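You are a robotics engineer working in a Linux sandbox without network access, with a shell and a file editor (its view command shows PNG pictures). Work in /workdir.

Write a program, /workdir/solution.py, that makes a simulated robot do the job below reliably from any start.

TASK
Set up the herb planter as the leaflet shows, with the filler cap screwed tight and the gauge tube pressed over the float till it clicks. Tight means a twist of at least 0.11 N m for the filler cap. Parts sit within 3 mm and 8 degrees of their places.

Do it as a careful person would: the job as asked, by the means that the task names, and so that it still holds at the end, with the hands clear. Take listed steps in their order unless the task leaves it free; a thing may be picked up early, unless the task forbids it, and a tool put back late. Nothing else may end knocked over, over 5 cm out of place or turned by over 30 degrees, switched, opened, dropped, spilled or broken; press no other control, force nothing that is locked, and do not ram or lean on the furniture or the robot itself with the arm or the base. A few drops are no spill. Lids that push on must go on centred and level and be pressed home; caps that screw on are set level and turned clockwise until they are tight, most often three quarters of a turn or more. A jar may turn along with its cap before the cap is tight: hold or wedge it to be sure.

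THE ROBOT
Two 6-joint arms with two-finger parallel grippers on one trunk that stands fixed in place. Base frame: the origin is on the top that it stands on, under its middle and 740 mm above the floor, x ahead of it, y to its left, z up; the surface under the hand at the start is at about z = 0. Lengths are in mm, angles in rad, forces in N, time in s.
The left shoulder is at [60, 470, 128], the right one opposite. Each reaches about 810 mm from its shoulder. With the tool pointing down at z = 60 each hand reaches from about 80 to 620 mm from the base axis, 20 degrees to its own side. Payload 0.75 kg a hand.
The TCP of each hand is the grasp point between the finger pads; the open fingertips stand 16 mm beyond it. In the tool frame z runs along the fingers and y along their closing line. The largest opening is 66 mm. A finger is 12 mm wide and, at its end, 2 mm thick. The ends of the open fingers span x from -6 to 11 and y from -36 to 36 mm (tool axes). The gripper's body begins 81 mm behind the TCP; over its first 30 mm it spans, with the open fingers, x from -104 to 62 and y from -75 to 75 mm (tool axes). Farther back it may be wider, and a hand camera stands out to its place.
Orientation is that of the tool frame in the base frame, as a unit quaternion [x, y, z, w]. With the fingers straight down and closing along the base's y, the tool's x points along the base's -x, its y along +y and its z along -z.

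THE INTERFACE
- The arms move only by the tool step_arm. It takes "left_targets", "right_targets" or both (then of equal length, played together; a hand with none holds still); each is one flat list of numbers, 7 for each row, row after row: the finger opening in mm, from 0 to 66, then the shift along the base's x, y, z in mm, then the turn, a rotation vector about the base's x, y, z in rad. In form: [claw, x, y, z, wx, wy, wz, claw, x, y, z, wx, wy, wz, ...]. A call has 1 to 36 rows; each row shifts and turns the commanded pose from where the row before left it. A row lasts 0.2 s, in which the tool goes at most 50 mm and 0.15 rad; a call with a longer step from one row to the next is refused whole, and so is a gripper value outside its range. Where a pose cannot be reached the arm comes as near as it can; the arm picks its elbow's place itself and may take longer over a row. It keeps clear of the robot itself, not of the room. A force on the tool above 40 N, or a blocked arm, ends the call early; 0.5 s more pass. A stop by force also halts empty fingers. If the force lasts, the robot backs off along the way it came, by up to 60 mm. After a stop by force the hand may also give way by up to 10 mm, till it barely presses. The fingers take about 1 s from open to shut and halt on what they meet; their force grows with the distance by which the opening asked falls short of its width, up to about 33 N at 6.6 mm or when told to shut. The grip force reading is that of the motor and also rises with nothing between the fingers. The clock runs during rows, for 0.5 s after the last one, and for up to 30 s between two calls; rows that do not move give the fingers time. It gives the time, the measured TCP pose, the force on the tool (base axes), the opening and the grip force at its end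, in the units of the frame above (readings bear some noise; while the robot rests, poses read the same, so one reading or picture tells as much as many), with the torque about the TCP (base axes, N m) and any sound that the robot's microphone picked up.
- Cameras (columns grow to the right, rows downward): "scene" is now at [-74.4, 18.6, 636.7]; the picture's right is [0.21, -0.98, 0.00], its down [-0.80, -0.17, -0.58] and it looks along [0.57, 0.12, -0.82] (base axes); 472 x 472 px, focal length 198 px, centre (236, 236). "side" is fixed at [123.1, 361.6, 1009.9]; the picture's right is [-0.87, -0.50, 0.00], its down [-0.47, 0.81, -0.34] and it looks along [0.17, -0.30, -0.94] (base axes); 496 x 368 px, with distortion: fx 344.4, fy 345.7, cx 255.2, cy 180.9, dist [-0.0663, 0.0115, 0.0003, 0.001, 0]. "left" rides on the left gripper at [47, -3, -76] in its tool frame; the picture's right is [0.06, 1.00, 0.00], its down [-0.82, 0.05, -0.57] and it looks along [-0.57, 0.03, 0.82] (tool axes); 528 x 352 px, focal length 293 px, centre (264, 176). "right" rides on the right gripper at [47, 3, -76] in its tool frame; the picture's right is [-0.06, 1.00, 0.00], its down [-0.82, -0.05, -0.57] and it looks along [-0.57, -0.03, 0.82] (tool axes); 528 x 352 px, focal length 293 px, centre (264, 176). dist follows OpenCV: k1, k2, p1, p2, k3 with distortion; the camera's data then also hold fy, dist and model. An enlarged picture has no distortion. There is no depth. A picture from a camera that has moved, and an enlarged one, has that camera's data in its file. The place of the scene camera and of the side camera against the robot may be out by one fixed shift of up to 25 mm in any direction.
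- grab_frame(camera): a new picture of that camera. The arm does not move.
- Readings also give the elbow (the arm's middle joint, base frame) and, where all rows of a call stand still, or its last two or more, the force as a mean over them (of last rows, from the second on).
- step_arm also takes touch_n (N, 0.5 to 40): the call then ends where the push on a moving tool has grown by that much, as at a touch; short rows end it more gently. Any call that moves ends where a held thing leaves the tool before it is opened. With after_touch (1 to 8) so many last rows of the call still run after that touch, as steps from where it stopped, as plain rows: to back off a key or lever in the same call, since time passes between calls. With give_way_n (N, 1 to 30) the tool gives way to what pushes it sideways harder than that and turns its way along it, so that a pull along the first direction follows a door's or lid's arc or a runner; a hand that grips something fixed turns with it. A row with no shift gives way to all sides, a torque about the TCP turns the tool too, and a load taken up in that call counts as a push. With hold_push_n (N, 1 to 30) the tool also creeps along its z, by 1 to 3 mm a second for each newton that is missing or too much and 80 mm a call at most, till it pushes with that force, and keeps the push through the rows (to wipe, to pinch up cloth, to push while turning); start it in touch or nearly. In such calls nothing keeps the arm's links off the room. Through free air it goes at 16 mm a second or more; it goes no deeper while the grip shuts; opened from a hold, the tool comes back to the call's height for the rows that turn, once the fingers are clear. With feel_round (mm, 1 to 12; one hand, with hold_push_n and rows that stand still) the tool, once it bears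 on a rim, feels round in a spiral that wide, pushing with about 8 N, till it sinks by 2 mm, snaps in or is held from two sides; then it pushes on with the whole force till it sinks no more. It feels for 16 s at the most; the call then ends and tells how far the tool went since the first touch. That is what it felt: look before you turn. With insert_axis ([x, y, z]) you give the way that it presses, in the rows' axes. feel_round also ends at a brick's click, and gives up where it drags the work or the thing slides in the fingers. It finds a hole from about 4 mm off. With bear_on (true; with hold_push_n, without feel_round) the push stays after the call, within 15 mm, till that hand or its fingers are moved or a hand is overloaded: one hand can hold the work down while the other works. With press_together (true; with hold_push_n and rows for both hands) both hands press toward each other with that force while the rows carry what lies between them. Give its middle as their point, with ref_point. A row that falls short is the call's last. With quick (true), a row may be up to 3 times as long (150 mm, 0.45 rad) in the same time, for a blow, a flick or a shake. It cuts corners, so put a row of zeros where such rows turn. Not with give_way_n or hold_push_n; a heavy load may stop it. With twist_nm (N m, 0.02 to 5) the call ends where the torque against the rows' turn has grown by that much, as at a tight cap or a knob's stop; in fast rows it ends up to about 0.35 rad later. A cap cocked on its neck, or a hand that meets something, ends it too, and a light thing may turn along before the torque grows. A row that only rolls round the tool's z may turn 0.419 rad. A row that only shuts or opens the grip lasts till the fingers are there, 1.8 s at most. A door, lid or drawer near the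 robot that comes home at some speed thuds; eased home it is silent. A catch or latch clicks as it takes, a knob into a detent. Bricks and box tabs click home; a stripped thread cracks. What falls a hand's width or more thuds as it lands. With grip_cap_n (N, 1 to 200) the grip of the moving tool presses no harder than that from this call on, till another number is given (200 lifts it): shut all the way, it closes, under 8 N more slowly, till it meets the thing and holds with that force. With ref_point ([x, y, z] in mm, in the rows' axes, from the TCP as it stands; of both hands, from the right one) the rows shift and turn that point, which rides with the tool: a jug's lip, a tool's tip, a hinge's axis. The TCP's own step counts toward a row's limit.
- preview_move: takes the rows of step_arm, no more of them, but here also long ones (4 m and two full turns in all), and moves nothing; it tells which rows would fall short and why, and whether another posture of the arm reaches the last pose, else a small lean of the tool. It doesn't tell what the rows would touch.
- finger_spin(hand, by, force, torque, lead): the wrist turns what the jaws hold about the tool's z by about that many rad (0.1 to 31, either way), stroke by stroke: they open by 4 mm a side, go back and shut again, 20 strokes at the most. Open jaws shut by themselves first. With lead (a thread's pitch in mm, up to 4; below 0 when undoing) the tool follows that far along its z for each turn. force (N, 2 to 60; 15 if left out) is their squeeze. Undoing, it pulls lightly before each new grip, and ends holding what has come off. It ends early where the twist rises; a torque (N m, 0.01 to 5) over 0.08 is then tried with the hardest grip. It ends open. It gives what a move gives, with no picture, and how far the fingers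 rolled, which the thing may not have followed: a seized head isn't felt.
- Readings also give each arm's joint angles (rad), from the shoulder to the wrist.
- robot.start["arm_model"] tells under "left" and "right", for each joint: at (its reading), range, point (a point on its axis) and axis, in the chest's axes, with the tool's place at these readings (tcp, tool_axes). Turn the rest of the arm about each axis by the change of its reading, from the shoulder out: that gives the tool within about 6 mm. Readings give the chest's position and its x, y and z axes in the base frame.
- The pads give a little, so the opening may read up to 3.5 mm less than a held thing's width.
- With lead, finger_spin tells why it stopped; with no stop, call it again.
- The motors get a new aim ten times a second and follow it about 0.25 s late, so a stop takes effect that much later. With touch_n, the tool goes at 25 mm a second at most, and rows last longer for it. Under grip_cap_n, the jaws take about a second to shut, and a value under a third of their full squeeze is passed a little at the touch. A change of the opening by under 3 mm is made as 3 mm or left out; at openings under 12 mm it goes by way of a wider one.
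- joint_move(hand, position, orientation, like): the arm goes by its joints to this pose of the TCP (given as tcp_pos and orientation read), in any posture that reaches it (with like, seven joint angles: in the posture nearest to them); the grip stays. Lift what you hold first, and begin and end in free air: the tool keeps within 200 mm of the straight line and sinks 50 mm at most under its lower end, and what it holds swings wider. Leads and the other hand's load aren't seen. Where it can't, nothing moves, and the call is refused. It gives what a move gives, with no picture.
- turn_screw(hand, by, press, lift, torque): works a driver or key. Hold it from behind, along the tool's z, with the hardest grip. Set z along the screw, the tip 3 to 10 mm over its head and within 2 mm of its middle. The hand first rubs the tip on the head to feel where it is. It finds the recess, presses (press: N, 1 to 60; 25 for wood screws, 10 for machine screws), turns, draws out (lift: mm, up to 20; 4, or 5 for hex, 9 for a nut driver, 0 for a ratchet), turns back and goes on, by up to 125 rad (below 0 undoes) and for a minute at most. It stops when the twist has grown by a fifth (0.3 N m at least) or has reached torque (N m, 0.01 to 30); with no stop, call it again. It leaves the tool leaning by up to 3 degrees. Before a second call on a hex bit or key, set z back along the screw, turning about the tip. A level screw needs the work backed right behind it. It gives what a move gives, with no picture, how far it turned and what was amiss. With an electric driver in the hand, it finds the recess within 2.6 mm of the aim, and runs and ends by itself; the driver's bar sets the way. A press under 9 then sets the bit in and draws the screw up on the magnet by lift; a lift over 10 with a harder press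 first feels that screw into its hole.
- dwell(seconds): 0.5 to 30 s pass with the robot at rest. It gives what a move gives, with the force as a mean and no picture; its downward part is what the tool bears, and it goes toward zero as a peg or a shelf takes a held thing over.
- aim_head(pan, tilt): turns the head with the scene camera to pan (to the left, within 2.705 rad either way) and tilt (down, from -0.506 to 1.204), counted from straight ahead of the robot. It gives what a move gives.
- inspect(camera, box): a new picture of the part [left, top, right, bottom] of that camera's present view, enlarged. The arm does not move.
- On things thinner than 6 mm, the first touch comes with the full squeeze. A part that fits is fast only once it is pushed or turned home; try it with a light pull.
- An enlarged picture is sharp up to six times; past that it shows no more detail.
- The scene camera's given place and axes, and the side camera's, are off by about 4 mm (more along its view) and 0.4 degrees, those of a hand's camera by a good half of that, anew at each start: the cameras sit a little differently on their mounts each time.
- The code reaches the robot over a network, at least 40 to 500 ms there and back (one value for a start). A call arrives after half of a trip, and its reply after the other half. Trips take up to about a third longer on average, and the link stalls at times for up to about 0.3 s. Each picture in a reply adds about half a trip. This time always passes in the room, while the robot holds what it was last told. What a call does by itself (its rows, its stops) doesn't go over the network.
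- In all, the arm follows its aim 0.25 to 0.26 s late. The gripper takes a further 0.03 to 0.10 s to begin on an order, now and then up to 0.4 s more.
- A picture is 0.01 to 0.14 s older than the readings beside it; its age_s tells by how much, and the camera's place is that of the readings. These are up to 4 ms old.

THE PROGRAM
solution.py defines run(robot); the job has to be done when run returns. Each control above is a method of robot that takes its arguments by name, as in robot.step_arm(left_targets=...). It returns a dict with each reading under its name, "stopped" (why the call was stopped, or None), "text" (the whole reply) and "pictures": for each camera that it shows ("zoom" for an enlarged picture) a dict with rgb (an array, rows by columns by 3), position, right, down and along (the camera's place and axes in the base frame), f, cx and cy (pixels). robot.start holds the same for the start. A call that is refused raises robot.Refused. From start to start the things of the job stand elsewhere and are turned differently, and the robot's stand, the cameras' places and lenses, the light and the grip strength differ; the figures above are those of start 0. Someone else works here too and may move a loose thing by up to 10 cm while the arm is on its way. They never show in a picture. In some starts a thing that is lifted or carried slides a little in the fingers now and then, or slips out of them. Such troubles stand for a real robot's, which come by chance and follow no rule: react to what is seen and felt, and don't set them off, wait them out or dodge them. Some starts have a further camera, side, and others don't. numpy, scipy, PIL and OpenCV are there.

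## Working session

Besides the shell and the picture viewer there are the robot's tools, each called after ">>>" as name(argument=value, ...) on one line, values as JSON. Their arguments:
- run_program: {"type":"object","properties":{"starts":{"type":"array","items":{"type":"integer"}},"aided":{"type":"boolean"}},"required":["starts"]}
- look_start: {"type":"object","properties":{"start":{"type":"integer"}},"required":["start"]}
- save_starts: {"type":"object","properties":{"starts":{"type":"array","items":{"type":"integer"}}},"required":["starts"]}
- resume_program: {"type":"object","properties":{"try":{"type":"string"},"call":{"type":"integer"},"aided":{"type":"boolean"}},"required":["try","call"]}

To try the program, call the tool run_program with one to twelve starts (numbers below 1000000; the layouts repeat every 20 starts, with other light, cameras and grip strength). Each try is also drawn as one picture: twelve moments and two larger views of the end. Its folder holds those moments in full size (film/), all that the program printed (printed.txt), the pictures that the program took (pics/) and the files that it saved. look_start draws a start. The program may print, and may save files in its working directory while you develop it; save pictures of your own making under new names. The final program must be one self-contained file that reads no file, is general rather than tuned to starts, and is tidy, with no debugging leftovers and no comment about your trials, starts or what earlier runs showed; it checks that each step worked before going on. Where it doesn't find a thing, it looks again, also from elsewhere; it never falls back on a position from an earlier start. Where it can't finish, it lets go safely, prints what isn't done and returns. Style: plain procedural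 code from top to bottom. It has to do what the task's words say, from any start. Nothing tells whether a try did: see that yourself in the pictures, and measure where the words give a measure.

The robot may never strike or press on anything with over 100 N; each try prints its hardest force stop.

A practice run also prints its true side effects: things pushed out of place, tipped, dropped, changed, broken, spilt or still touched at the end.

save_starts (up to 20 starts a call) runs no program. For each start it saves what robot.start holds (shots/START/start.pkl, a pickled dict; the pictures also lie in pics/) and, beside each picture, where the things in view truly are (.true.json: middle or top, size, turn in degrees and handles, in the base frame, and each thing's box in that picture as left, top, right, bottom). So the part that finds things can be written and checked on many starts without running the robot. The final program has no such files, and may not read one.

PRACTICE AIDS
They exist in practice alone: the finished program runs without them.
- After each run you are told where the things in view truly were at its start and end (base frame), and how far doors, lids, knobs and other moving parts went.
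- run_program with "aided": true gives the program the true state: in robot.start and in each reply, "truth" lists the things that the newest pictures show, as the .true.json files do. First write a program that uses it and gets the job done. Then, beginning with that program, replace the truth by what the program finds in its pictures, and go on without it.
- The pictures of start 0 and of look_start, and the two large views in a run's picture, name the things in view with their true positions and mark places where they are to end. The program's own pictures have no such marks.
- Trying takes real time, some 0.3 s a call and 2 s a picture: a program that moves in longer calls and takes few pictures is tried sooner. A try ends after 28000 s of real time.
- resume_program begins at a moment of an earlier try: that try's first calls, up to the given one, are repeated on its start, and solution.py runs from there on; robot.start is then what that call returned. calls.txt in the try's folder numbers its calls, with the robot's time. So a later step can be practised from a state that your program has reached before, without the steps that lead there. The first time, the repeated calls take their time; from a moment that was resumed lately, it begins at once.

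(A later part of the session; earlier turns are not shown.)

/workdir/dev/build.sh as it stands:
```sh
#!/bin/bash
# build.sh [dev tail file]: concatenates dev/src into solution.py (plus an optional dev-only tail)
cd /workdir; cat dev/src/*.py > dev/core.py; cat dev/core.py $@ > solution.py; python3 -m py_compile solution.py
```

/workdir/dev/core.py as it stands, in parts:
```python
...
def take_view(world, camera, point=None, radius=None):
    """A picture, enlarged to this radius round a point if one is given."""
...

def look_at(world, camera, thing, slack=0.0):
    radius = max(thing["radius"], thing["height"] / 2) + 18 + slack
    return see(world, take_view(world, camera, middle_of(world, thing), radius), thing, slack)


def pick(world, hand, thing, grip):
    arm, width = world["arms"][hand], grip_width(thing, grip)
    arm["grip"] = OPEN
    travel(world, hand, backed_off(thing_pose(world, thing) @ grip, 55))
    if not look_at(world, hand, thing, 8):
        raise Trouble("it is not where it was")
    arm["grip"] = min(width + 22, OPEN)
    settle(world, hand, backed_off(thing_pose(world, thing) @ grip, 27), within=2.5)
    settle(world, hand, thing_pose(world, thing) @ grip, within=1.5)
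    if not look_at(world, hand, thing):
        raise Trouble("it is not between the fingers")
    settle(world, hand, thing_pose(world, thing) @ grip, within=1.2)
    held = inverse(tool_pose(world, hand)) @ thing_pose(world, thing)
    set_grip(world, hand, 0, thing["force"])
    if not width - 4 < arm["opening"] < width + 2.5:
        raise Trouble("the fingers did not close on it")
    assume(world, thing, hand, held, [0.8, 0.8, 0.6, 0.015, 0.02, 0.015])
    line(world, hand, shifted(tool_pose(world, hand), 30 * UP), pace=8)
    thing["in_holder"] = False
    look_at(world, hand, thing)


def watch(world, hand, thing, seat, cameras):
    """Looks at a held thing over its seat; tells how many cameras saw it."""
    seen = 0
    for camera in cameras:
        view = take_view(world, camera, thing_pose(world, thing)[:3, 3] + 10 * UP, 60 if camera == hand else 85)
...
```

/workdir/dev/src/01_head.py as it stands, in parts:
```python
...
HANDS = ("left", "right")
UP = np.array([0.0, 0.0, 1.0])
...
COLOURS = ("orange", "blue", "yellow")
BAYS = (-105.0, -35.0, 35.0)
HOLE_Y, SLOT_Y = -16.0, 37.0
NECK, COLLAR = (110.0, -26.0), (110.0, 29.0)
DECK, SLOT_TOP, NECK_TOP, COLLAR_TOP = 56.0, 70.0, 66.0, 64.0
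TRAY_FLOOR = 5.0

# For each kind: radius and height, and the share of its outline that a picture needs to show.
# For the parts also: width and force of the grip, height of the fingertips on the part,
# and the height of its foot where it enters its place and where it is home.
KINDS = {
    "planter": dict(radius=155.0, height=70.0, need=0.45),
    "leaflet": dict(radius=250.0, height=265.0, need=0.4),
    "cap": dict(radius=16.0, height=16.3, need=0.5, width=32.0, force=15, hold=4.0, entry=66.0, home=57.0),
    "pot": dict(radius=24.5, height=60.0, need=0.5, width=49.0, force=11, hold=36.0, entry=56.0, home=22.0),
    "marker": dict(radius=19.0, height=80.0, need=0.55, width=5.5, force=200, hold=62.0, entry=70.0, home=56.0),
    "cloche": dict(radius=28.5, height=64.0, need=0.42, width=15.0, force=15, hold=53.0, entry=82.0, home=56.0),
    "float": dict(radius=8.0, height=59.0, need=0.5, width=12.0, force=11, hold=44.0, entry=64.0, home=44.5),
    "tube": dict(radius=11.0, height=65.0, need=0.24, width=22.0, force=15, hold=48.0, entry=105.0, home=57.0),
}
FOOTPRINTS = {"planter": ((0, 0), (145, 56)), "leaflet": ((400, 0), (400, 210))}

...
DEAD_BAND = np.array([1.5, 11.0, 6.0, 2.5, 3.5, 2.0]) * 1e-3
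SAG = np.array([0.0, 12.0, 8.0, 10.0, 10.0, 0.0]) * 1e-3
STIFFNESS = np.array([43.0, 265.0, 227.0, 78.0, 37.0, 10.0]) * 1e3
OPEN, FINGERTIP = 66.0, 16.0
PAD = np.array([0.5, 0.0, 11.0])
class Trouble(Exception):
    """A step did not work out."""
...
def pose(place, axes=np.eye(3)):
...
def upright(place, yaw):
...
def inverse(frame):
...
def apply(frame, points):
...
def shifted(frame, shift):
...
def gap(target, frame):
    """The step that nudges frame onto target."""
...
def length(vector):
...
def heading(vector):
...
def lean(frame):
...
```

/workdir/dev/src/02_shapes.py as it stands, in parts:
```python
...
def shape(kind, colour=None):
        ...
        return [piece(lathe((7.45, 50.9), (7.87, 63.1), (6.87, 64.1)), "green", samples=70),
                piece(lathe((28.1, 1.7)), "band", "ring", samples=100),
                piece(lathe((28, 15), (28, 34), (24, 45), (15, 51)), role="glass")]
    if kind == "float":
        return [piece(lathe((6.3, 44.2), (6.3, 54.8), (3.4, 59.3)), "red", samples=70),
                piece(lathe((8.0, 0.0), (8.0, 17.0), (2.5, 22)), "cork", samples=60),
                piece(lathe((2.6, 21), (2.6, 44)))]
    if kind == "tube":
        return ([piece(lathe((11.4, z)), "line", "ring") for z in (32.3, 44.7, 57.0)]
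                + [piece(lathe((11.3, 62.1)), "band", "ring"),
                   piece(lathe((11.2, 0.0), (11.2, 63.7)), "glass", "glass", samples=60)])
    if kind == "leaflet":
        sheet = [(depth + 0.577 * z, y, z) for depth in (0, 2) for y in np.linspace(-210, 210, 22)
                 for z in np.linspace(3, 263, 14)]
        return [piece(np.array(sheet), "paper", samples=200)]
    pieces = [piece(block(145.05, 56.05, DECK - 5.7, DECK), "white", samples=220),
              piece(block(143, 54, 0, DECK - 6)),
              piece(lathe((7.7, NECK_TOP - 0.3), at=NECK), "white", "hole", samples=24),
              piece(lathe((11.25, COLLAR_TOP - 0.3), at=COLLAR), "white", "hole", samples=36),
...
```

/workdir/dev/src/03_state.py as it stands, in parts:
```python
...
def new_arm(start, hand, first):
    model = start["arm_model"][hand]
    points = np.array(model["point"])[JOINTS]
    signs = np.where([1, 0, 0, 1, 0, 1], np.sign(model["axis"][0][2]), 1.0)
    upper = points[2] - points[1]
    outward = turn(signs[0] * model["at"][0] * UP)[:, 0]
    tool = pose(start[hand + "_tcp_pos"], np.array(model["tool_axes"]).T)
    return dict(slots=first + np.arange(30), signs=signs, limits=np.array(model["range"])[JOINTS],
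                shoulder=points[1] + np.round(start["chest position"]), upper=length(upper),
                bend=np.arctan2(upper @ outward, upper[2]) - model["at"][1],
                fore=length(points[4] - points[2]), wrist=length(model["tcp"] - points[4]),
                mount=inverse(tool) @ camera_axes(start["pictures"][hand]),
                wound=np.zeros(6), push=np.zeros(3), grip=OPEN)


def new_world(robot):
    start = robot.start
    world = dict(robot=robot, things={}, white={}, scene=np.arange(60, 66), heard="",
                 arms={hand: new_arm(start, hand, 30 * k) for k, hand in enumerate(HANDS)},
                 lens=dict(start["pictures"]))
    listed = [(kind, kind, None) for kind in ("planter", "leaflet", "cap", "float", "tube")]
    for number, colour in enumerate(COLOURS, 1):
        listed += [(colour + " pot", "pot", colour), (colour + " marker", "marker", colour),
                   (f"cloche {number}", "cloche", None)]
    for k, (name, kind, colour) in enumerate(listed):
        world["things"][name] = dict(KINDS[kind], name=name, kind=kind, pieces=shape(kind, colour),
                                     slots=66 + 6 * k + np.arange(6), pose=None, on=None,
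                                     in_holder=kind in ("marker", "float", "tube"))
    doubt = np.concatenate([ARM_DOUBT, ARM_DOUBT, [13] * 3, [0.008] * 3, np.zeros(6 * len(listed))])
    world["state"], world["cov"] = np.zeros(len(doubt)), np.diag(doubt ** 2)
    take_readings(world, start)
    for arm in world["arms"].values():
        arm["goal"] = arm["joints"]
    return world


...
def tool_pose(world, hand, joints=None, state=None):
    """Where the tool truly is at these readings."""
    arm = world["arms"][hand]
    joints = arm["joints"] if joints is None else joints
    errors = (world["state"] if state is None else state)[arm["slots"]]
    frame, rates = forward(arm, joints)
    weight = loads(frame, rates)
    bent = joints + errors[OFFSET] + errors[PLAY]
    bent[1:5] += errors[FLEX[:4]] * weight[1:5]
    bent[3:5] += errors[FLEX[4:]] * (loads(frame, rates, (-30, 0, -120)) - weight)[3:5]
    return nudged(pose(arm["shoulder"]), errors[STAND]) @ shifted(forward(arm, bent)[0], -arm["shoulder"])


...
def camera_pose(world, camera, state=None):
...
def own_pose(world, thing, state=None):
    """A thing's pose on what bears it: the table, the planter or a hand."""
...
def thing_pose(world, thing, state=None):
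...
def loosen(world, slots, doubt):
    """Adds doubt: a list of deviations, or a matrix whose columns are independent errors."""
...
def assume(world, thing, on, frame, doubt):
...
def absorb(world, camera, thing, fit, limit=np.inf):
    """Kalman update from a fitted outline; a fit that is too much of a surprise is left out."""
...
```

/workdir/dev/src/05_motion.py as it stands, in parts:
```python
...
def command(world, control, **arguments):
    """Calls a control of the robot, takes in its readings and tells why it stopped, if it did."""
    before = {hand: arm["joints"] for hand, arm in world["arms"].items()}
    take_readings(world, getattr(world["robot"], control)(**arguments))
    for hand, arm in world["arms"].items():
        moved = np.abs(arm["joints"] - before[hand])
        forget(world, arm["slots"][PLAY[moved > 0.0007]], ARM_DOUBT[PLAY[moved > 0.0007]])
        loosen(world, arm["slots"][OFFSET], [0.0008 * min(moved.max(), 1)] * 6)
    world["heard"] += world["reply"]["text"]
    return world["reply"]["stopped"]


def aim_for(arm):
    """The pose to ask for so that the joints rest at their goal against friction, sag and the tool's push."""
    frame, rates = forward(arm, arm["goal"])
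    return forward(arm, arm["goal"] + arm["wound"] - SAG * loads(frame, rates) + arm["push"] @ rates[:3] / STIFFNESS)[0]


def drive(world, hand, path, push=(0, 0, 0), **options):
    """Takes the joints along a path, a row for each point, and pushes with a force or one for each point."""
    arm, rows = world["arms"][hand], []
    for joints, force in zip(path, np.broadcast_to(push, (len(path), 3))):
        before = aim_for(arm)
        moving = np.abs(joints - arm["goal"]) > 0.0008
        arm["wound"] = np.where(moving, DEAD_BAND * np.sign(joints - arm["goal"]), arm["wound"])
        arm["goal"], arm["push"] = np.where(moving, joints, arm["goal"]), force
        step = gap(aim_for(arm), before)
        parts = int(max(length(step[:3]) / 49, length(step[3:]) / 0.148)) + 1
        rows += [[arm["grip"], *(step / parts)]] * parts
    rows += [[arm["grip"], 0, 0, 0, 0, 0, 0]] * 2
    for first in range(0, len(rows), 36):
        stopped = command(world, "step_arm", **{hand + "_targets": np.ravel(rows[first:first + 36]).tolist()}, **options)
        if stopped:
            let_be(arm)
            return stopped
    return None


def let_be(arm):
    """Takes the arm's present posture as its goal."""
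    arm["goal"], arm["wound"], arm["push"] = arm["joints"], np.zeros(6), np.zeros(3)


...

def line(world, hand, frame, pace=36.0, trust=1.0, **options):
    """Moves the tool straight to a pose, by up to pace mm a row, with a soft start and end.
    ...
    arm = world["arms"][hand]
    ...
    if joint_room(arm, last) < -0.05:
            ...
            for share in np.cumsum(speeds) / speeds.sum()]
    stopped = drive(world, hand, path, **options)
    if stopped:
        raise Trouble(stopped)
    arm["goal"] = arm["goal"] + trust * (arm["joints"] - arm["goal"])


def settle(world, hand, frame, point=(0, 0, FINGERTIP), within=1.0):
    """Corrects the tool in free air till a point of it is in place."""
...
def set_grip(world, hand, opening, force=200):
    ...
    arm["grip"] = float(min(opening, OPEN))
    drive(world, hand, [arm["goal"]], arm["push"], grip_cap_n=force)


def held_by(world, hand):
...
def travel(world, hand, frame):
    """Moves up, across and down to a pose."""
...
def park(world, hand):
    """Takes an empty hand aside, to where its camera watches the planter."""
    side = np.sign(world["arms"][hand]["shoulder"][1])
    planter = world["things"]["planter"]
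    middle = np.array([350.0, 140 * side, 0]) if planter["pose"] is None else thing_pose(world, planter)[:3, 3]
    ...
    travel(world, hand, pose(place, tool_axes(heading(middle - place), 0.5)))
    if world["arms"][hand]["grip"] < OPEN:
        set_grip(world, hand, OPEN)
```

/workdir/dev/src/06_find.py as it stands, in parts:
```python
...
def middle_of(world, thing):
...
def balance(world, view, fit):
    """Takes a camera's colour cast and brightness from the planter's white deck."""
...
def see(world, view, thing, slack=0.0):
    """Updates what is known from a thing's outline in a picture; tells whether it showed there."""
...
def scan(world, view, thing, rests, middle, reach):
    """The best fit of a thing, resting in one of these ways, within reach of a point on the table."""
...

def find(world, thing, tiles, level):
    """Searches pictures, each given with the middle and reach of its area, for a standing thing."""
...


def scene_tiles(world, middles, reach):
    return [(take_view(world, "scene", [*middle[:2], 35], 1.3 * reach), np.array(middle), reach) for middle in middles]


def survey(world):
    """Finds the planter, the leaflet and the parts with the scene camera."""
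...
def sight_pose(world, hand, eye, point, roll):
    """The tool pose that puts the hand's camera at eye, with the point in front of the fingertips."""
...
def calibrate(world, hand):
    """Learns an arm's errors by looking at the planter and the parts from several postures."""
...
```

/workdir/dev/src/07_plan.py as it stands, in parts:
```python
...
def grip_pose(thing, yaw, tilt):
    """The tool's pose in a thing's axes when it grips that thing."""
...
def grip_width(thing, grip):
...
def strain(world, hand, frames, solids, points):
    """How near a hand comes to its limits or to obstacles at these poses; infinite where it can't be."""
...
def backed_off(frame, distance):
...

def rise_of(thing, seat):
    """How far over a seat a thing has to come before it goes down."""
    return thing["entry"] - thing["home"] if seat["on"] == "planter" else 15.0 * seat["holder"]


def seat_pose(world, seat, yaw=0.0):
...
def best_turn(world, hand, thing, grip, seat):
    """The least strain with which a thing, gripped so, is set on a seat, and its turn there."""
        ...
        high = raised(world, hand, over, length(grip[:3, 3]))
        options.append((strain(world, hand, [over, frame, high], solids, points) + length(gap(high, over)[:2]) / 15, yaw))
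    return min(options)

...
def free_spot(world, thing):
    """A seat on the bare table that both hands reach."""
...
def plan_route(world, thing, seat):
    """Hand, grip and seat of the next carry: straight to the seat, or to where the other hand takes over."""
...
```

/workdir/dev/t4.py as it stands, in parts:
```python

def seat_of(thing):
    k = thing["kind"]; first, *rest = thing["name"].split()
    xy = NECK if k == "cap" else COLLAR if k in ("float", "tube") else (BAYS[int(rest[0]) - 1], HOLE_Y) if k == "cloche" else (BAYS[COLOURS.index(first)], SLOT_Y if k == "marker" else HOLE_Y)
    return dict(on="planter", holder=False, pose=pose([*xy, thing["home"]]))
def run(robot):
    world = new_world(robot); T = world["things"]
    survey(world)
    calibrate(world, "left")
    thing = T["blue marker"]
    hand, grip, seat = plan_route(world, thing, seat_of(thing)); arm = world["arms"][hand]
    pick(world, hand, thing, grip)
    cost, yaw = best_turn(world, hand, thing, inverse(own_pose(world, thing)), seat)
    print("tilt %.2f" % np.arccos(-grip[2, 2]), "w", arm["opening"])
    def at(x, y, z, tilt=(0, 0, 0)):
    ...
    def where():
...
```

```bash
cd /workdir && python3 - <<'E'
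p='dev/src/01_head.py'; s=open(p).read()
a=s.index('# For each kind'); b=s.index('FOOTPRINTS')
s=s[:a]+'''# For each kind: radius and height, and the share of its outline that a picture needs to show.
# For the parts also: width and force of the grip, height of the fingertips on the part, and the
# heights of its foot where it clears its place, where it passes the rim and where it comes to rest.
KINDS = {
    "planter": dict(radius=155, height=70, need=0.45),
    "leaflet": dict(radius=250, height=265, need=0.4),
    "cap": dict(radius=16, height=16.3, need=0.5, width=32, force=15, hold=4, entry=66, rim=66, rest=62.4),
    "pot": dict(radius=24.5, height=60, need=0.5, width=49, force=11, hold=36, entry=56, rim=56, rest=22),
    "marker": dict(radius=19, height=80, need=0.55, width=5.5, force=200, hold=62, entry=70, rim=70, rest=56),
    "cloche": dict(radius=28.5, height=64, need=0.42, width=15, force=15, hold=53, entry=82, rim=68, rest=56),
    "float": dict(radius=8, height=59, need=0.5, width=12, force=11, hold=44, entry=64, rim=57, rest=44),
    "tube": dict(radius=11, height=66, need=0.24, width=22, force=15, hold=49, entry=103, rim=64, rest=57),
}
'''+s[b:]
open(p,'w').write(s)
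p='dev/src/02_shapes.py'; s=open(p).read()
s=s.replace('(32.3, 44.7, 57.0)','(33.9, 46.3, 58.6)').replace('(11.3, 62.1)','(11.3, 63.7)').replace('(11.2, 63.7)','(11.2, 65.3)')
open(p,'w').write(s)
p='dev/src/03_state.py'; s=open(p).read()
s=s.replace(', heard="",',', clicks=0,')
s=s.replace('push=np.zeros(3), grip=OPEN)','push=np.zeros(3), grip=OPEN, parked=False)')
open(p,'w').write(s)
p='dev/src/05_motion.py'; s=open(p).read()
s=s.replace('''    world["heard"] += world["reply"]["text"]\n''','''    world["clicks"] += "click" in world["reply"]["text"]\n''')
a=s.index('def drive'); b=s.index('def let_be')
s=s[:a]+'''def play(world, hand, steps, **options):
    """Sends the steps as rows, and two more for the arm to come to rest; tells why it stopped, if it did."""
    arm, rows = world["arms"][hand], []
    arm["parked"] = False
    for step in [*steps, np.zeros(6), np.zeros(6)]:
        parts = int(max(length(step[:3]) / 49, length(step[3:]) / 0.148)) + 1
        rows += [[arm["grip"], *(step / parts)]] * parts
    for first in range(0, len(rows), 36):
        stopped = command(world, "step_arm", **{hand + "_targets": np.ravel(rows[first:first + 36]).tolist()}, **options)
        if stopped or "hold_push_n" in options:
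            let_be(arm)
            return stopped
    return None


def drive(world, hand, path):
    """Takes the joints along a path, a row for each point."""
    arm, steps = world["arms"][hand], []
    for joints in path:
        before = aim_for(arm)
        moving = np.abs(joints - arm["goal"]) > 0.0008
        arm["wound"] = np.where(moving, DEAD_BAND * np.sign(joints - arm["goal"]), arm["wound"])
        arm["goal"] = np.where(moving, joints, arm["goal"])
        steps.append(gap(aim_for(arm), before))
    stopped = play(world, hand, steps)
    if stopped:
        raise Trouble(stopped)


def relax(world, hand, **options):
    """Takes the strain out of the arm where it stands."""
    arm = world["arms"][hand]
    before = aim_for(arm)
    let_be(arm)
    play(world, hand, [gap(aim_for(arm), before)], **options)


'''+s[b:]
s=s.replace(''' + arm["push"] @ rates[:3] / STIFFNESS''','').replace("against friction, sag and the tool's push","against friction and sag")
s=s.replace('''arm["goal"], arm["wound"], arm["push"] = arm["joints"], np.zeros(6), np.zeros(3)''','''arm["goal"], arm["wound"] = arm["joints"], np.zeros(6)''')
s=s.replace('trust=1.0, **options)','trust=1.0)').replace('''    stopped = drive(world, hand, path, **options)
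    if stopped:
        raise Trouble(stopped)
''','''    drive(world, hand, path)
''').replace('''drive(world, hand, [arm["goal"]], arm["push"], grip_cap_n=force)''','''play(world, hand, [np.zeros(6)], grip_cap_n=force)''')
s=s.replace('''    side = np.sign(world["arms"][hand]["shoulder"][1])
''','''    arm = world["arms"][hand]
    if arm["parked"]:
        return
    side = np.sign(arm["shoulder"][1])
''').replace('''    if world["arms"][hand]["grip"] < OPEN:
        set_grip(world, hand, OPEN)
''','''    if arm["grip"] < OPEN:
        set_grip(world, hand, OPEN)
    arm["parked"] = True
''')
open(p,'w').write(s)
p='dev/src/03_state.py'; s=open(p).read(); s=s.replace('push=np.zeros(3), ',''); open(p,'w').write(s)
p='dev/src/01_head.py'; s=open(p).read(); s=s.replace('STIFFNESS = np.array([43.0, 265.0, 227.0, 78.0, 37.0, 10.0]) * 1e3\n',''); open(p,'w').write(s)
p='dev/src/07_plan.py'; s=open(p).read(); s=s.replace('thing["home"]','thing["rest"]')
s=s.replace('def rise_of','''def seat_of(thing):
    """A part's place on the planter."""
    words = thing["name"].split()
    if thing["kind"] in ("pot", "marker"):
        place = BAYS[COLOURS.index(words[0])], SLOT_Y if thing["kind"] == "marker" else HOLE_Y
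    elif thing["kind"] == "cloche":
        place = BAYS[int(words[1]) - 1], HOLE_Y
    else:
        place = NECK if thing["kind"] == "cap" else COLLAR
    return dict(on="planter", holder=False, pose=pose([*place, thing["rest"]]))


def rise_of''')
open(p,'w').write(s)
p='dev/src/06_find.py'; s=open(p).read()
a=s.index('def find('); b=s.index('def scene_tiles')
s=s[:a]+'''def find(world, thing, tiles, level=None):
    """Searches pictures, each given with the middle and reach of its area, for a standing thing."""
    yaws = {"planter": range(0, 360, 9), "leaflet": range(-12, 13, 4), "marker": range(-120, -59, 15)}
    sure = {"planter": 0.1, "leaflet": 3.0}.get(thing["kind"], 1.0)
    level, unsure = (TRAY_FLOOR / 2, TRAY_FLOOR / 2) if level is None else (level, 0.5 * sure)
    rests = [upright(level * UP, np.radians(yaw)) for yaw in yaws.get(thing["kind"], [0])]
    if thing["kind"] == "planter" and thing["pose"] is not None:
        rests = [rest for rest in rests if rest[:3, 0] @ thing["pose"][:3, 0] > 0.7]
    fits = [(scan(world, view, thing, rests, middle, reach), view) for view, middle, reach in tiles]
    fit, view = max(fits, key=lambda pair: pair[0]["support"] * pair[0]["count"] if pair[0] else 0)
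    if fit is None:
        return False
    frame = camera_pose(world, view["camera"]) @ fit["frame"]
    assume(world, thing, None, upright([*frame[:2, 3], level], heading(frame[:3, 0])),
           [30, 30, unsure, 0.01 * sure, 0.01 * sure, 0.1 * (thing["kind"] in yaws)])
    if thing["kind"] == "planter" and view["camera"] not in world["white"]:
        balance(world, view, fit)
    return absorb(world, view["camera"], thing, fit)


'''+s[b:]
s+='''def look_at(world, camera, thing, slack=0.0):
    radius = max(thing["radius"], thing["height"] / 2) + 18 + slack
    return see(world, take_view(world, camera, middle_of(world, thing), radius), thing, slack)


def search(world, thing):
    """Looks for a thing anew: with the scene camera, then with the hands from several places."""
    level, reach = (0, 260) if thing["kind"] == "planter" else (None, 148)
    areas = [(x, y) for y in (450, 225, 0, -225, -400) for x in (230, 450)]
    free = [hand for hand in HANDS if not held_by(world, hand)]
    for hand in free:
        park(world, hand)
    if thing["pose"] is not None:
        last = middle_of(world, thing)[:2]
        areas.sort(key=lambda area: length(last - area))
        if find(world, thing, scene_tiles(world, [last], reach), level):
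            return
    if find(world, thing, scene_tiles(world, areas, reach), level):
        return
    for x, y in areas:
        hand = HANDS[y < 100]
        if hand in free:
            travel(world, hand, sight_pose(world, hand, np.array([x - 60, y, 330]), np.array([x, y, 0]), 0))
            found = find(world, thing, [(take_view(world, hand), np.array([x, y]), reach)], level)
            park(world, hand)
            if found:
                return
    raise Trouble(f"the {thing['name']} is not to be seen")


'''
open(p,'w').write(s)
E
cat > dev/src/08_handle.py <<'E'
# ---------------------------------------------------------------- picking and placing

def other_hand(hand):
    return HANDS[hand == "left"]


def check_grip(world, hand, thing):
    if not -4 < world["arms"][hand]["opening"] - thing["gripped"] < 2.5:
        raise Trouble("it is not in the fingers")


def pick(world, hand, thing, grip):
    arm = world["arms"][hand]
    park(world, other_hand(hand))
    arm["grip"], thing["gripped"] = OPEN, grip_width(thing, grip)
    travel(world, hand, backed_off(thing_pose(world, thing) @ grip, 55))
    for distance, within in ((27, 2.5), (0, 1.5), (0, 1.3)):
        if not look_at(world, hand, thing, 8 if distance else 2):
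            raise Trouble("it is not where it was")
        arm["grip"] = min(thing["gripped"] + 22, OPEN)
        settle(world, hand, backed_off(thing_pose(world, thing) @ grip, distance), within=within)
    held = inverse(tool_pose(world, hand)) @ thing_pose(world, thing)
    held[1, 3] -= apply(held, thing["hold"] * UP)[1]
    set_grip(world, hand, 0, thing["force"])
    check_grip(world, hand, thing)
    assume(world, thing, hand, held, [0.8, 0.8, 0.6, 0.015, 0.02, 0.015])
    thing["in_holder"] = False
    line(world, hand, shifted(tool_pose(world, hand), 30 * UP), pace=8)
    check_grip(world, hand, thing)
    look_at(world, hand, thing)


def may_have_slid(world, thing, slide, swing):
    """Adds the doubt of a thing sliding between the pads and swinging about them."""
    swinging = np.append(np.cross([0, 1, 0], own_pose(world, thing)[:3, 3] - PAD), [0, 1, 0])
    loosen(world, thing["slots"], np.c_[slide * np.eye(6)[:, [0, 2]], swing * swinging])


def watch(world, hand, thing, seat, cameras):
    """Looks at a held thing over its seat, and makes sure of both."""
    planter, there, held = world["things"]["planter"], seat["on"] is None, False
    check_grip(world, hand, thing)
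    may_have_slid(world, thing, 0.3, 0.01)
    for camera in cameras:
        view = take_view(world, camera, thing_pose(world, thing)[:3, 3] + 10 * UP, 60 if camera == hand else 85)
        there |= seat["on"] is not None and see(world, view, planter)
        held |= see(world, view, thing)
    if not held:
        may_have_slid(world, thing, 3, 0.1)
        held = look_at(world, hand, thing)
    if not held:
        raise Trouble("it has shifted in the fingers")
    return there


def touched(world, seat):
    """Adds the doubt of the light planter having moved at a touch."""
    if seat["on"] == "planter":
        loosen(world, world["things"]["planter"]["slots"], [0.7, 0.7, 0, 0, 0, 0.005])


def place(world, hand, thing, seat):
    """Brings a held thing over a seat and lowers it till it rests there."""
    cost, yaw = best_turn(world, hand, thing, inverse(own_pose(world, thing)), seat)
    if cost == np.inf:
        raise Trouble("the hand can't set it down as it is held")

    def over(height):
        return shifted(seat_pose(world, seat, yaw), height * UP) @ inverse(own_pose(world, thing))

    def height_now():
        return thing_pose(world, thing)[2, 3] - seat_pose(world, seat)[2, 3]

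    rise = rise_of(thing, seat)
    rim = thing["rim"] - thing["rest"] if seat["on"] else rise
    travel(world, hand, over(rise + 14))
    if not watch(world, hand, thing, seat, ["scene", other_hand(hand), hand]):
        search(world, world["things"]["planter"])
        return False
    for height in sorted({rise + 6, max(rim, min(rise, 20)) + 6})[::-1]:
        settle(world, hand, over(height), own_pose(world, thing)[:3, 3], 1.5)
        if not watch(world, hand, thing, seat, [hand]) and not watch(world, hand, thing, seat, ["scene", other_hand(hand)]):
            return False
    for height in [rim - 6, -1] if rim > 9 else [-1]:
        line(world, hand, over(height), pace=4, trust=0)
        if height_now() > max(height, 0) + 3.5:
            break
    touched(world, seat)
    watch(world, hand, thing, seat, [other_hand(hand), hand])
    if height_now() > 3 and rim:
        relax(world, hand)
        play(world, hand, [], hold_push_n=4, feel_round=5, insert_axis=[0, 0, -1])
        touched(world, seat)
        watch(world, hand, thing, seat, [other_hand(hand), hand])
    if height_now() > 3:
        line(world, hand, over(rise + 14), pace=8)
        return False
    return True


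def release(world, hand, thing, seat):
    """Opens the fingers, backs off and looks how the thing has come to rest."""
    arm, planter = world["arms"][hand], world["things"]["planter"]
    frame = thing_pose(world, thing)
    if seat["on"] == "planter":
        frame = inverse(thing_pose(world, planter)) @ frame
    place = seat["pose"][:3, 3] if seat["on"] else [*frame[:2, 3], seat["pose"][2, 3]]
    relax(world, hand)
    set_grip(world, hand, arm["opening"] + 12)
    assume(world, thing, seat["on"], upright(place, heading(frame[:3, 0])), [1.5, 1.5, 2, 0.03, 0.03, 0.03])
    line(world, hand, backed_off(tool_pose(world, hand), 50), pace=12)
    set_grip(world, hand, OPEN)
    touched(world, seat)
    seen = False
    for camera in (hand, other_hand(hand), "scene") if seat["on"] else (hand, "scene"):
        view = take_view(world, camera, middle_of(world, thing), 70)
        if seat["on"]:
            see(world, view, planter)
        seen |= see(world, view, thing)
    if not seen:
        raise Trouble("it did not stay where it was set")


def screw_tight(world, hand, cap):
    """Turns the cap clockwise, stroke by stroke, till the twist tells that it is tight."""
    arm, planter = world["arms"][hand], world["things"]["planter"]
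    relax(world, hand)
    begin = inverse(thing_pose(world, planter)) @ tool_pose(world, hand)
    assume(world, cap, "planter", pose([*NECK, cap["rest"]]), [1, 1, 3, 0.02, 0.02, 0])
    for stroke in range(16):
        stopped = command(world, "finger_spin", hand=hand, by=STROKE, force=15, torque=TWIST, lead=LEAD)
        let_be(arm)
        arm["grip"] = 48.0
        touched(world, dict(on="planter"))
        see(world, take_view(world, other_hand(hand), middle_of(world, planter), 150), planter, 10)
        if stopped or world["reply"]["fingers rolled"] < STROKE - 0.05:
            return
        height = max(cap["rest"] - LEAD * STROKE * (stroke + 1) / (2 * np.pi), DECK + 1)
        settle(world, hand, thing_pose(world, planter) @ pose([*NECK, height]) @ grip_pose(cap, heading(-begin[:3, 0]), 0), within=1.5)
    raise Trouble("it does not get tight")


def press_home(world, hand):
    """Presses the tube down, harder each time, till it clicks."""
    set_grip(world, hand, 0)
    for force in (12, 20, 30):
        if not world["clicks"]:
            play(world, hand, [np.zeros(6)] * 12, hold_push_n=force, insert_axis=[0, 0, -1])
    play(world, hand, [np.zeros(6)] * 12, hold_push_n=1, insert_axis=[0, 0, -1])


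def seated(world, thing):
    if thing["on"] != "planter":
        return False
    off = own_pose(world, thing)[:3, 3] - seat_of(thing)["pose"][:3, 3]
    return length(off[:2]) < 2.6 and off[2] < 2.5 and lean(own_pose(world, thing)) < 0.1


def carry(world, thing):
    """One carry of a part: to its place, or to the table where the other hand takes over."""
    hand, grip, seat = plan_route(world, thing, seat_of(thing))
    pick(world, hand, thing, grip)
    world["clicks"] = 0
    if not any(place(world, hand, thing, seat) for _ in range(4)):
        raise Trouble("it does not go down into its place")
    if seat["on"] and thing["kind"] == "cap":
        screw_tight(world, hand, thing)
        seat["pose"][2, 3] = DECK + 1
    if seat["on"] and thing["kind"] == "tube":
        press_home(world, hand)
    release(world, hand, thing, seat)


def free_hands(world):
    """Sets down what a hand still holds, and takes both hands aside."""
    for hand in HANDS:
        arm, thing = world["arms"][hand], held_by(world, hand)
        if thing and arm["opening"] > 2:
            try:
                spot = free_spot(world, thing)
                place(world, hand, thing, spot)
                release(world, hand, thing, spot)
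            except Trouble:
                pass
        if thing and thing["on"] == hand:
            assume(world, thing, None, upright([*middle_of(world, thing)[:2], 0], 0), [30, 30, 3, 0, 0, 0])
        if not arm["parked"]:
            set_grip(world, hand, arm["opening"] + 12)
            park(world, hand)


def install(world, thing):
    """Brings a part to its place; where a step fails, finds it anew and tries again."""
    for _ in range(6):
        try:
            carry(world, thing)
            if seated(world, thing):
                return
        except Trouble as trouble:
            print(f"{thing['name']}: {trouble}; trying again")
            free_hands(world)
            search(world, thing)
    raise Trouble("it does not get into its place")


def run(robot):
    world = new_world(robot)
    things = world["things"]
    to_do = (["cap"] + [f"{colour} {kind}" for kind in ("pot", "marker") for colour in COLOURS]
             + ["cloche 1", "cloche 2", "cloche 3", "float", "tube"])
    try:
        survey(world)
        for hand in HANDS:
            calibrate(world, hand)
        for name in to_do:
            if things[name]["pose"] is None:
                search(world, things[name])
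        while to_do:
            install(world, things[to_do[0]])
            to_do.pop(0)
    except Trouble as trouble:
        print(f"Not done: {', '.join(to_do)} ({trouble})")
    free_hands(world)
E
sed -i 's/^TRAY_FLOOR = 5.0/TRAY_FLOOR = 5.0\nLEAD, STROKE, TWIST = 3.0, 1.5, 0.17/' dev/src/01_head.py
dev/build.sh dev/log.py; cat dev/plan.py
```

```text
from tools import *
import time
exec(open('dev/t2.py').read().split('def run')[0])
for s in map(int,sys.argv[1:]):
    S=pickle.load(open(f'shots/{s}/start.pkl','rb')); w=new_world(Fake(S)); TT=truths(s); T=w['things']; used=[]
    for n,t in T.items():
        c=[x for x in TT if x['name'].endswith(t['kind']) and (n.split()[0] not in COLOURS or n.split()[0] in x['name']) and x not in used]
        if c:
            x=c[0]; used.append(x); t['pose']=upright([*x['centre'][:2],5*('hold' in t)],np.radians(x['yaw']))
            if n=='leaflet': t['pose']=t['pose']@upright([0,-96.5,0],np.pi/2)
    if T['leaflet']['pose'] is None: T['leaflet']['pose']=pose([535,T['planter']['pose'][1,3],0])
    w['tray spots']=np.array([middle_of(w,t) for t in known_parts(w)]); m=T['planter']['pose'][:3,3]
    for h,sd in zip(HANDS,(1,-1)):
        p=np.array([340,m[1]+400*sd,250]); w['arms'][h]['joints']=backward(w['arms'][h],pose(p,tool_axes(heading(m-p),.5)))
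    out=[]; t0=time.time()
    for n in ['cap']+[c+' pot' for c in COLOURS]+[c+' marker' for c in COLOURS]+['cloche 1','cloche 2','cloche 3','float','tube']:
        t=T[n]; txt=n.split()[-1][0] if n[:2]!='cl' else 'C'
        try:
            while t['pose'] is not None and t['on']!='planter':
                h,g,seat=plan_route(w,t,seat_of(t)); txt+=':%s%.0f/%.1f'%(h[0].upper(),np.degrees(np.arccos(-g[2,2])),plan_carry(w,t,h,seat,thing_pose(w,t))[0]); t['pose'],t['on']=seat['pose'],seat['on']
        except Trouble: txt+=':FAIL'
        t['pose'],t['on']=seat_of(t)['pose'],'planter'; out.append(txt)
    print(s,' '.join(out),'%.0fs'%(time.time()-t0))
```

```bash
cd /workdir && python3 - <<'E'
p='dev/src/07_plan.py'; s=open(p).read()
s=s.replace('''        options.append((strain(world, hand, [over, frame, high], solids, points) + length(gap(high, over)[:2]) / 15, yaw))
''','''        frames = [over, frame, high]
        if thing["kind"] == "cap" and seat["on"]:
            frames += [seat_pose(world, seat, yaw - turned) @ grip for turned in np.linspace(0, STROKE, 5)]
        options.append((strain(world, hand, frames, solids, points) + length(gap(high, over)[:2]) / 15, yaw))
''')
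open(p,'w').write(s)
E
sed -i '/^exec(open/d' dev/plan.py; dev/build.sh dev/log.py; (python3 dev/plan.py 0 1 2 3 4 5 6 7 8 9 & python3 dev/plan.py 10 11 12 13 14 15 16 17 18 19; wait) | cut -c1-250
```

```text
10 c:R0/1.8 p:L9/1.4 p:L9/1.4 p:L9/1.4 m:L9/1.7 m:L9/1.7 m:L17/2.1 C:R9/1.4:L9/1.4 C:R9/1.4:L9/1.4 C:R9/1.4:L9/1.4 f:R17/1.9 t:R17/1.9 9s
11 c:R0/1.8 p:L9/1.4 p:L0/1.4 p:L9/1.5 m:L9/1.6 m:L9/1.6 m:L9/1.6 C:R9/1.4:L9/1.4 C:R9/1.4:L9/1.4 C:L26/2.4 f:R26/2.3 t:R26/2.4 8s
12 c:R0/1.6 p:L9/1.4 p:L9/1.4 p:L9/1.4 m:L0/1.6 m:L9/1.6 m:L17/2.0 C:R9/1.4:L9/1.4 C:R9/1.4:L9/1.4 C:R17/2.0 f:R17/1.7 t:R17/1.9 9s
13 c:R0/1.4:L0/1.7 p:L9/1.4 p:L9/1.4 p:L9/1.4 m:L9/1.7 m:L9/1.6 m:L9/1.6 C:R26/2.4 C:R9/1.4:L9/1.4 C:R9/1.4:L9/1.4 f:R9/1.4:L9/1.4 t:R9/1.3:L9/1.6 11s
14 c:R0/1.4:L0/1.7 p:L9/1.4 p:L9/1.4 p:L9/1.4 m:L9/1.6 m:L9/1.6 m:L9/1.6 C:R26/2.7 C:R9/1.4:L9/1.4 C:R9/1.4:L9/1.4 f:R9/1.4:L9/1.4 t:R9/1.4:L9/1.6 12s
15 c:R0/1.4:L0/1.6 p:L9/1.4 p:L9/1.4 p:L9/1.4 m:L9/1.7 m:L9/1.6 m:L9/1.6 C:R9/1.4:L9/1.4 C:R9/1.4:L9/1.4 C:R9/1.4:L9/1.4 f:R9/1.4:L9/1.4 t:R9/1.4:L9/1.6 12s
16 c:R0/1.4:L0/1.7 p:L9/1.5 p:L9/1.4 p:L9/1.4 m:L26/2.6 m:L17/2.3 m:L9/1.8 C:R9/1.4:L17/1.7 C:R9/1.4:L9/1.4 C:R9/1.4:L9/1.4 f:R17/2.1 t:R17/2.2 9s
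17 c:R0/1.7 p:L9/1.4 p:L0/1.4 p:L9/1.4 m:L9/1.7 m:L17/2.0 m:L26/2.7 C:R9/1.4:L9/1.4 C:R9/1.4:L9/1.4 C:R26/2.6 f:R17/1.8 t:R17/1.8 8s
18 c:R0/1.7 p:L9/1.4 p:L9/1.4 p:L17/1.8 m:L9/1.6 m:L17/2.3 m:L34/3.4 C:R9/1.4:L9/1.4 C:R17/2.1 C:R9/1.4 f:R9/1.4 t:R9/1.6 7s
19 c:R0/1.4:L0/1.6 p:L26/2.4 p:L9/1.7 p:L9/1.5 m:L17/2.3 m:L17/2.0 m:L9/1.6 C:R26/2.4 C:R9/1.4:L17/1.9 C:R9/1.4:L9/1.6 f:R9/1.4:L9/1.4 t:R9/1.4:L9/1.6 10s
0 c:R0/1.4:L0/1.6 p:L26/2.5 p:L9/1.6 p:L9/1.5 m:L26/2.4 m:L17/1.8 m:L9/1.6 C:R26/3.2 C:R9/1.4:L17/1.7 C:R9/1.4:L9/1.4 f:R9/1.4:L9/1.4 t:R9/1.4:L9/1.6 11s
1 c:R0/2.1 p:L9/1.4 p:L9/1.4 p:L9/1.4 m:L9/1.6 m:L9/1.6 m:L17/2.0 C:R9/1.4:L9/1.4 C:R9/1.4:L9/1.4 C:R9/1.4:L9/1.4 f:R17/2.3 t:R17/2.4 9s
2 c:R0/1.4:L0/1.7 p:L9/1.5 p:L9/1.4 p:L9/1.4 m:L17/1.9 m:L9/1.6 m:L9/1.6 C:R9/1.4:L17/1.6 C:R9/1.4:L9/1.4 C:R9/1.4:L9/1.3 f:R9/1.4:L9/1.4 t:R9/1.4:L9/1.6 12s
3 c:R0/2.4 p:L9/1.4 p:L9/1.4 p:L9/1.4 m:L9/1.6 m:L9/1.8 m:L17/2.3 C:R9/1.4:L9/1.3 C:R9/1.4:L9/1.4 C:R9/1.4:L9/1.4 f:R26/2.3 t:R26/2.4 9s
4 c:R0/1.4:L0/1.6 p:L9/1.4 p:L9/1.4 p:L9/1.5 m:L9/1.6 m:L9/1.7 m:L9/1.7 C:R9/1.4:L9/1.4 C:R9/1.4:L9/1.4 C:R9/1.4:L9/1.4 f:R26/2.3 t:R26/2.4 10s
5 c:R0/1.4:L0/1.6 p:L9/1.4 p:L9/1.4 p:L9/1.4 m:L9/1.6 m:L9/1.6 m:L9/1.6 C:R26/2.9 C:R9/1.4:L9/1.4 C:R9/1.4:L9/1.4 f:R9/1.4:L9/1.4 t:R9/1.4:L9/1.6 13s
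6 c:R0/1.9 p:L9/1.4 p:L9/1.4 p:L9/1.4 m:L9/1.6 m:L9/1.6 m:L9/1.8 C:R9/1.4:L9/1.4 C:R9/1.4:L9/1.4 C:R9/1.4:L9/1.4 f:R26/2.3 t:R26/2.4 9s
7 c:R0/1.4:L0/1.6 p:L9/1.4 p:L9/1.4 p:L9/1.4 m:L9/1.6 m:L9/1.6 m:L9/1.6 C:R9/1.4:L9/1.4 C:R9/1.4:L9/1.4 C:R9/1.4:L9/1.4 f:R9/1.4:L9/1.4 t:R9/1.4:L9/1.6 14s
8 c:R0/1.7 p:L9/1.4 p:L9/1.4 p:L9/1.4 m:L0/1.6 m:L9/1.6 m:L9/1.7 C:R9/1.4:L9/1.4 C:R9/1.4:L9/1.4 C:R26/2.3 f:R17/1.8 t:R17/1.9 9s
9 c:R0/1.7 p:L9/1.4 p:L9/1.4 p:L9/1.4 m:L9/1.6 m:L9/1.8 m:L26/2.5 C:R9/1.4:L9/1.4 C:R9/1.4:L9/1.4 C:R26/2.7 f:R17/1.9 t:R17/1.9 8s
```

>>> run_program(starts=[18,14,3], aided=true)

```text
start 18: the program ran to its end; ended at 805 s after 573 calls; force stops 0; side effects: none; picture: runs/013_start18/film.png
truly, at the start (base frame, mm): herb planter middle [332.0, -4.0, 35.0], turned -97.0 degrees; orange basil pot middle [321.0, 268.0, 35.0], turned -87.0 degrees; orange basil marker middle [231.0, 358.0, 45.0], turned -87.0 degrees; small cloche middle [414.0, -286.0, 37.0], turned -97.0 degrees; blue parsley pot middle [236.0, 264.0, 35.0], turned -87.0 degrees; blue parsley marker middle [401.0, 367.0, 45.0], turned -87.0 degrees; small cloche middle [330.0, -276.0, 37.0], turned -97.0 degrees; yellow chives pot middle [406.0, 272.0, 35.0], turned -87.0 degrees; yellow chives marker middle [316.0, 363.0, 45.0], turned -87.0 degrees; small cloche middle [245.0, -265.0, 37.0], turned -97.0 degrees; red-tipped float middle [318.0, -370.0, 35.0], turned -97.0 degrees; gauge tube middle [402.0, -380.0, 38.0], turned -97.0 degrees; filler cap middle [234.0, -359.0, 13.0], turned -97.0 degrees; grey parts tray middle [325.0, -315.0, 8.0], turned -97.0 degrees; grey parts tray middle [319.0, 308.0, 10.0], turned -87.0 degrees
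truly, at the end (base frame, mm): herb planter middle [323.0, 1.0, 35.0], turned -101.0 degrees; orange basil pot middle [327.0, 107.0, 52.0], turned -96.0 degrees; orange basil marker middle [379.0, 97.0, 96.0], turned -100.0 degrees; small cloche middle [327.0, 107.0, 88.0], turned -31.0 degrees; blue parsley pot middle [315.0, 38.0, 52.0], turned -90.0 degrees; blue parsley marker middle [366.0, 28.0, 96.0], turned -100.0 degrees; small cloche middle [179.0, -2.0, 32.0], turned -45.0 degrees; yellow chives pot middle [301.0, -30.0, 52.0], turned -115.0 degrees; yellow chives marker middle [353.0, -40.0, 96.0], turned -100.0 degrees; small cloche middle [245.0, -265.0, 37.0], turned -97.0 degrees; red-tipped float middle [318.0, -370.0, 35.0], turned -97.0 degrees; gauge tube middle [402.0, -380.0, 38.0], turned -97.0 degrees; filler cap middle [277.0, -103.0, 65.0], turned -40.0 degrees; grey parts tray middle [325.0, -315.0, 8.0], turned -97.0 degrees; grey parts tray middle [318.0, 308.0, 10.0], turned -87.0 degrees
cloche 1: it is not where it was; trying again
cloche 2: it has shifted in the fingers; trying again
cloche 2: it has shifted in the fingers; trying again
cloche 2: it has shifted in the fingers; trying again
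cloche 2: it has shifted in the fingers; trying again
cloche 2: it is not where it was; trying again
cloche 2: it has shifted in the fingers; trying again
Not done: cloche 2, cloche 3, float, tube (it does not get into its place)

start 14: the program ran to its end; ended at 153 s after 81 calls; force stops 0; side effects: none; picture: runs/013_start14/film.png
truly, at the start (base frame, mm): herb planter middle [322.0, 120.0, 35.0], turned -4.0 degrees; orange basil pot middle [367.0, 350.0, 35.0], turned -89.0 degrees; orange basil marker middle [281.0, 444.0, 45.0], turned -89.0 degrees; small cloche middle [448.0, -188.0, 37.0], turned -87.0 degrees; blue parsley pot middle [282.0, 349.0, 35.0], turned -89.0 degrees; blue parsley marker middle [451.0, 446.0, 45.0], turned -89.0 degrees; small cloche middle [363.0, -193.0, 37.0], turned -87.0 degrees; yellow chives pot middle [452.0, 351.0, 35.0], turned -89.0 degrees; yellow chives marker middle [366.0, 445.0, 45.0], turned -89.0 degrees; small cloche middle [278.0, -198.0, 37.0], turned -87.0 degrees; red-tipped float middle [368.0, -288.0, 35.0], turned -87.0 degrees; gauge tube middle [453.0, -283.0, 38.0], turned -87.0 degrees; filler cap middle [284.0, -293.0, 13.0], turned -87.0 degrees; grey parts tray middle [366.0, 390.0, 10.0], turned -89.0 degrees; grey parts tray middle [365.0, -233.0, 8.0], turned -87.0 degrees; planter leaflet middle [633.0, 117.0, 133.0], turned -90.0 degrees
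truly, at the end (base frame, mm): herb planter middle [322.0, 120.0, 35.0], turned -4.0 degrees; orange basil pot middle [367.0, 350.0, 35.0], turned -89.0 degrees; orange basil marker middle [281.0, 444.0, 45.0], turned -89.0 degrees; small cloche middle [448.0, -188.0, 37.0], turned -87.0 degrees; blue parsley pot middle [282.0, 349.0, 35.0], turned -89.0 degrees; blue parsley marker middle [451.0, 446.0, 45.0], turned -89.0 degrees; small cloche middle [363.0, -193.0, 37.0], turned -87.0 degrees; yellow chives pot middle [452.0, 351.0, 35.0], turned -89.0 degrees; yellow chives marker middle [366.0, 445.0, 45.0], turned -89.0 degrees; small cloche middle [278.0, -198.0, 37.0], turned -87.0 degrees; red-tipped float middle [368.0, -288.0, 35.0], turned -87.0 degrees; gauge tube middle [453.0, -283.0, 38.0], turned -87.0 degrees; filler cap middle [284.0, -293.0, 13.0], turned -87.0 degrees; grey parts tray middle [365.0, -233.0, 8.0], turned -87.0 degrees; grey parts tray middle [366.0, 390.0, 10.0], turned -89.0 degrees
cap: it is not where it was; trying again
cap: it is not where it was; trying again
cap: it is not where it was; trying again
cap: it is not where it was; trying again
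cap: it is not where it was; trying again
cap: it is not where it was; trying again
Not done: cap, orange pot, blue pot, yellow pot, orange marker, blue marker, yellow marker, cloche 1, cloche 2, cloche 3, float, tube (it does not get into its place)

start 3: the program ran to its end; ended at 1108 s after 803 calls; force stops 0; side effects: none; picture: runs/013_start3/film.png
truly, at the start (base frame, mm): herb planter middle [387.0, 110.0, 35.0], turned -98.0 degrees; orange basil pot middle [368.0, 348.0, 35.0], turned -92.0 degrees; orange basil marker middle [286.0, 446.0, 45.0], turned -92.0 degrees; small cloche middle [445.0, -150.0, 37.0], turned -90.0 degrees; blue parsley pot middle [283.0, 351.0, 35.0], turned -92.0 degrees; blue parsley marker middle [456.0, 440.0, 45.0], turned -92.0 degrees; small cloche middle [360.0, -150.0, 37.0], turned -90.0 degrees; yellow chives pot middle [453.0, 345.0, 35.0], turned -92.0 degrees; yellow chives marker middle [371.0, 443.0, 45.0], turned -92.0 degrees; small cloche middle [275.0, -150.0, 37.0], turned -90.0 degrees; red-tipped float middle [360.0, -245.0, 35.0], turned -90.0 degrees; gauge tube middle [445.0, -245.0, 38.0], turned -90.0 degrees; filler cap middle [275.0, -245.0, 13.0], turned -90.0 degrees; planter leaflet middle [621.0, 138.0, 133.0], turned -88.0 degrees; grey parts tray middle [360.0, -190.0, 8.0], turned -90.0 degrees; grey parts tray middle [369.0, 388.0, 10.0], turned -92.0 degrees
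truly, at the end (base frame, mm): herb planter middle [377.0, 109.0, 35.0], turned -101.0 degrees; orange basil pot middle [381.0, 215.0, 52.0], turned -86.0 degrees; orange basil marker middle [434.0, 204.0, 96.0], turned -101.0 degrees; small cloche middle [382.0, 215.0, 88.0], turned -11.0 degrees; blue parsley pot middle [368.0, 147.0, 52.0], turned -108.0 degrees; blue parsley marker middle [420.0, 136.0, 96.0], turned 79.0 degrees; small cloche middle [368.0, 147.0, 88.0], turned -20.0 degrees; yellow chives pot middle [355.0, 77.0, 52.0], turned -111.0 degrees; yellow chives marker middle [406.0, 67.0, 96.0], turned -100.0 degrees; small cloche middle [355.0, 77.0, 88.0], turned -56.0 degrees; red-tipped float middle [384.0, -5.0, 74.0], turned -71.0 degrees; gauge tube middle [384.0, -5.0, 89.0], turned -82.0 degrees; filler cap middle [330.0, 6.0, 65.0], turned -43.0 degrees; grey parts tray middle [360.0, -190.0, 8.0], turned -90.0 degrees; grey parts tray middle [366.0, 388.0, 10.0], turned -91.0 degrees
blue pot: stopped in row 5 (left hand): the held thing left the tool; the commanded pose is now the measured one; trying again
cloche 2: it is not where it was; trying again
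cloche 3: it has shifted in the fingers; trying again
cloche 3: it has shifted in the fingers; trying again
```

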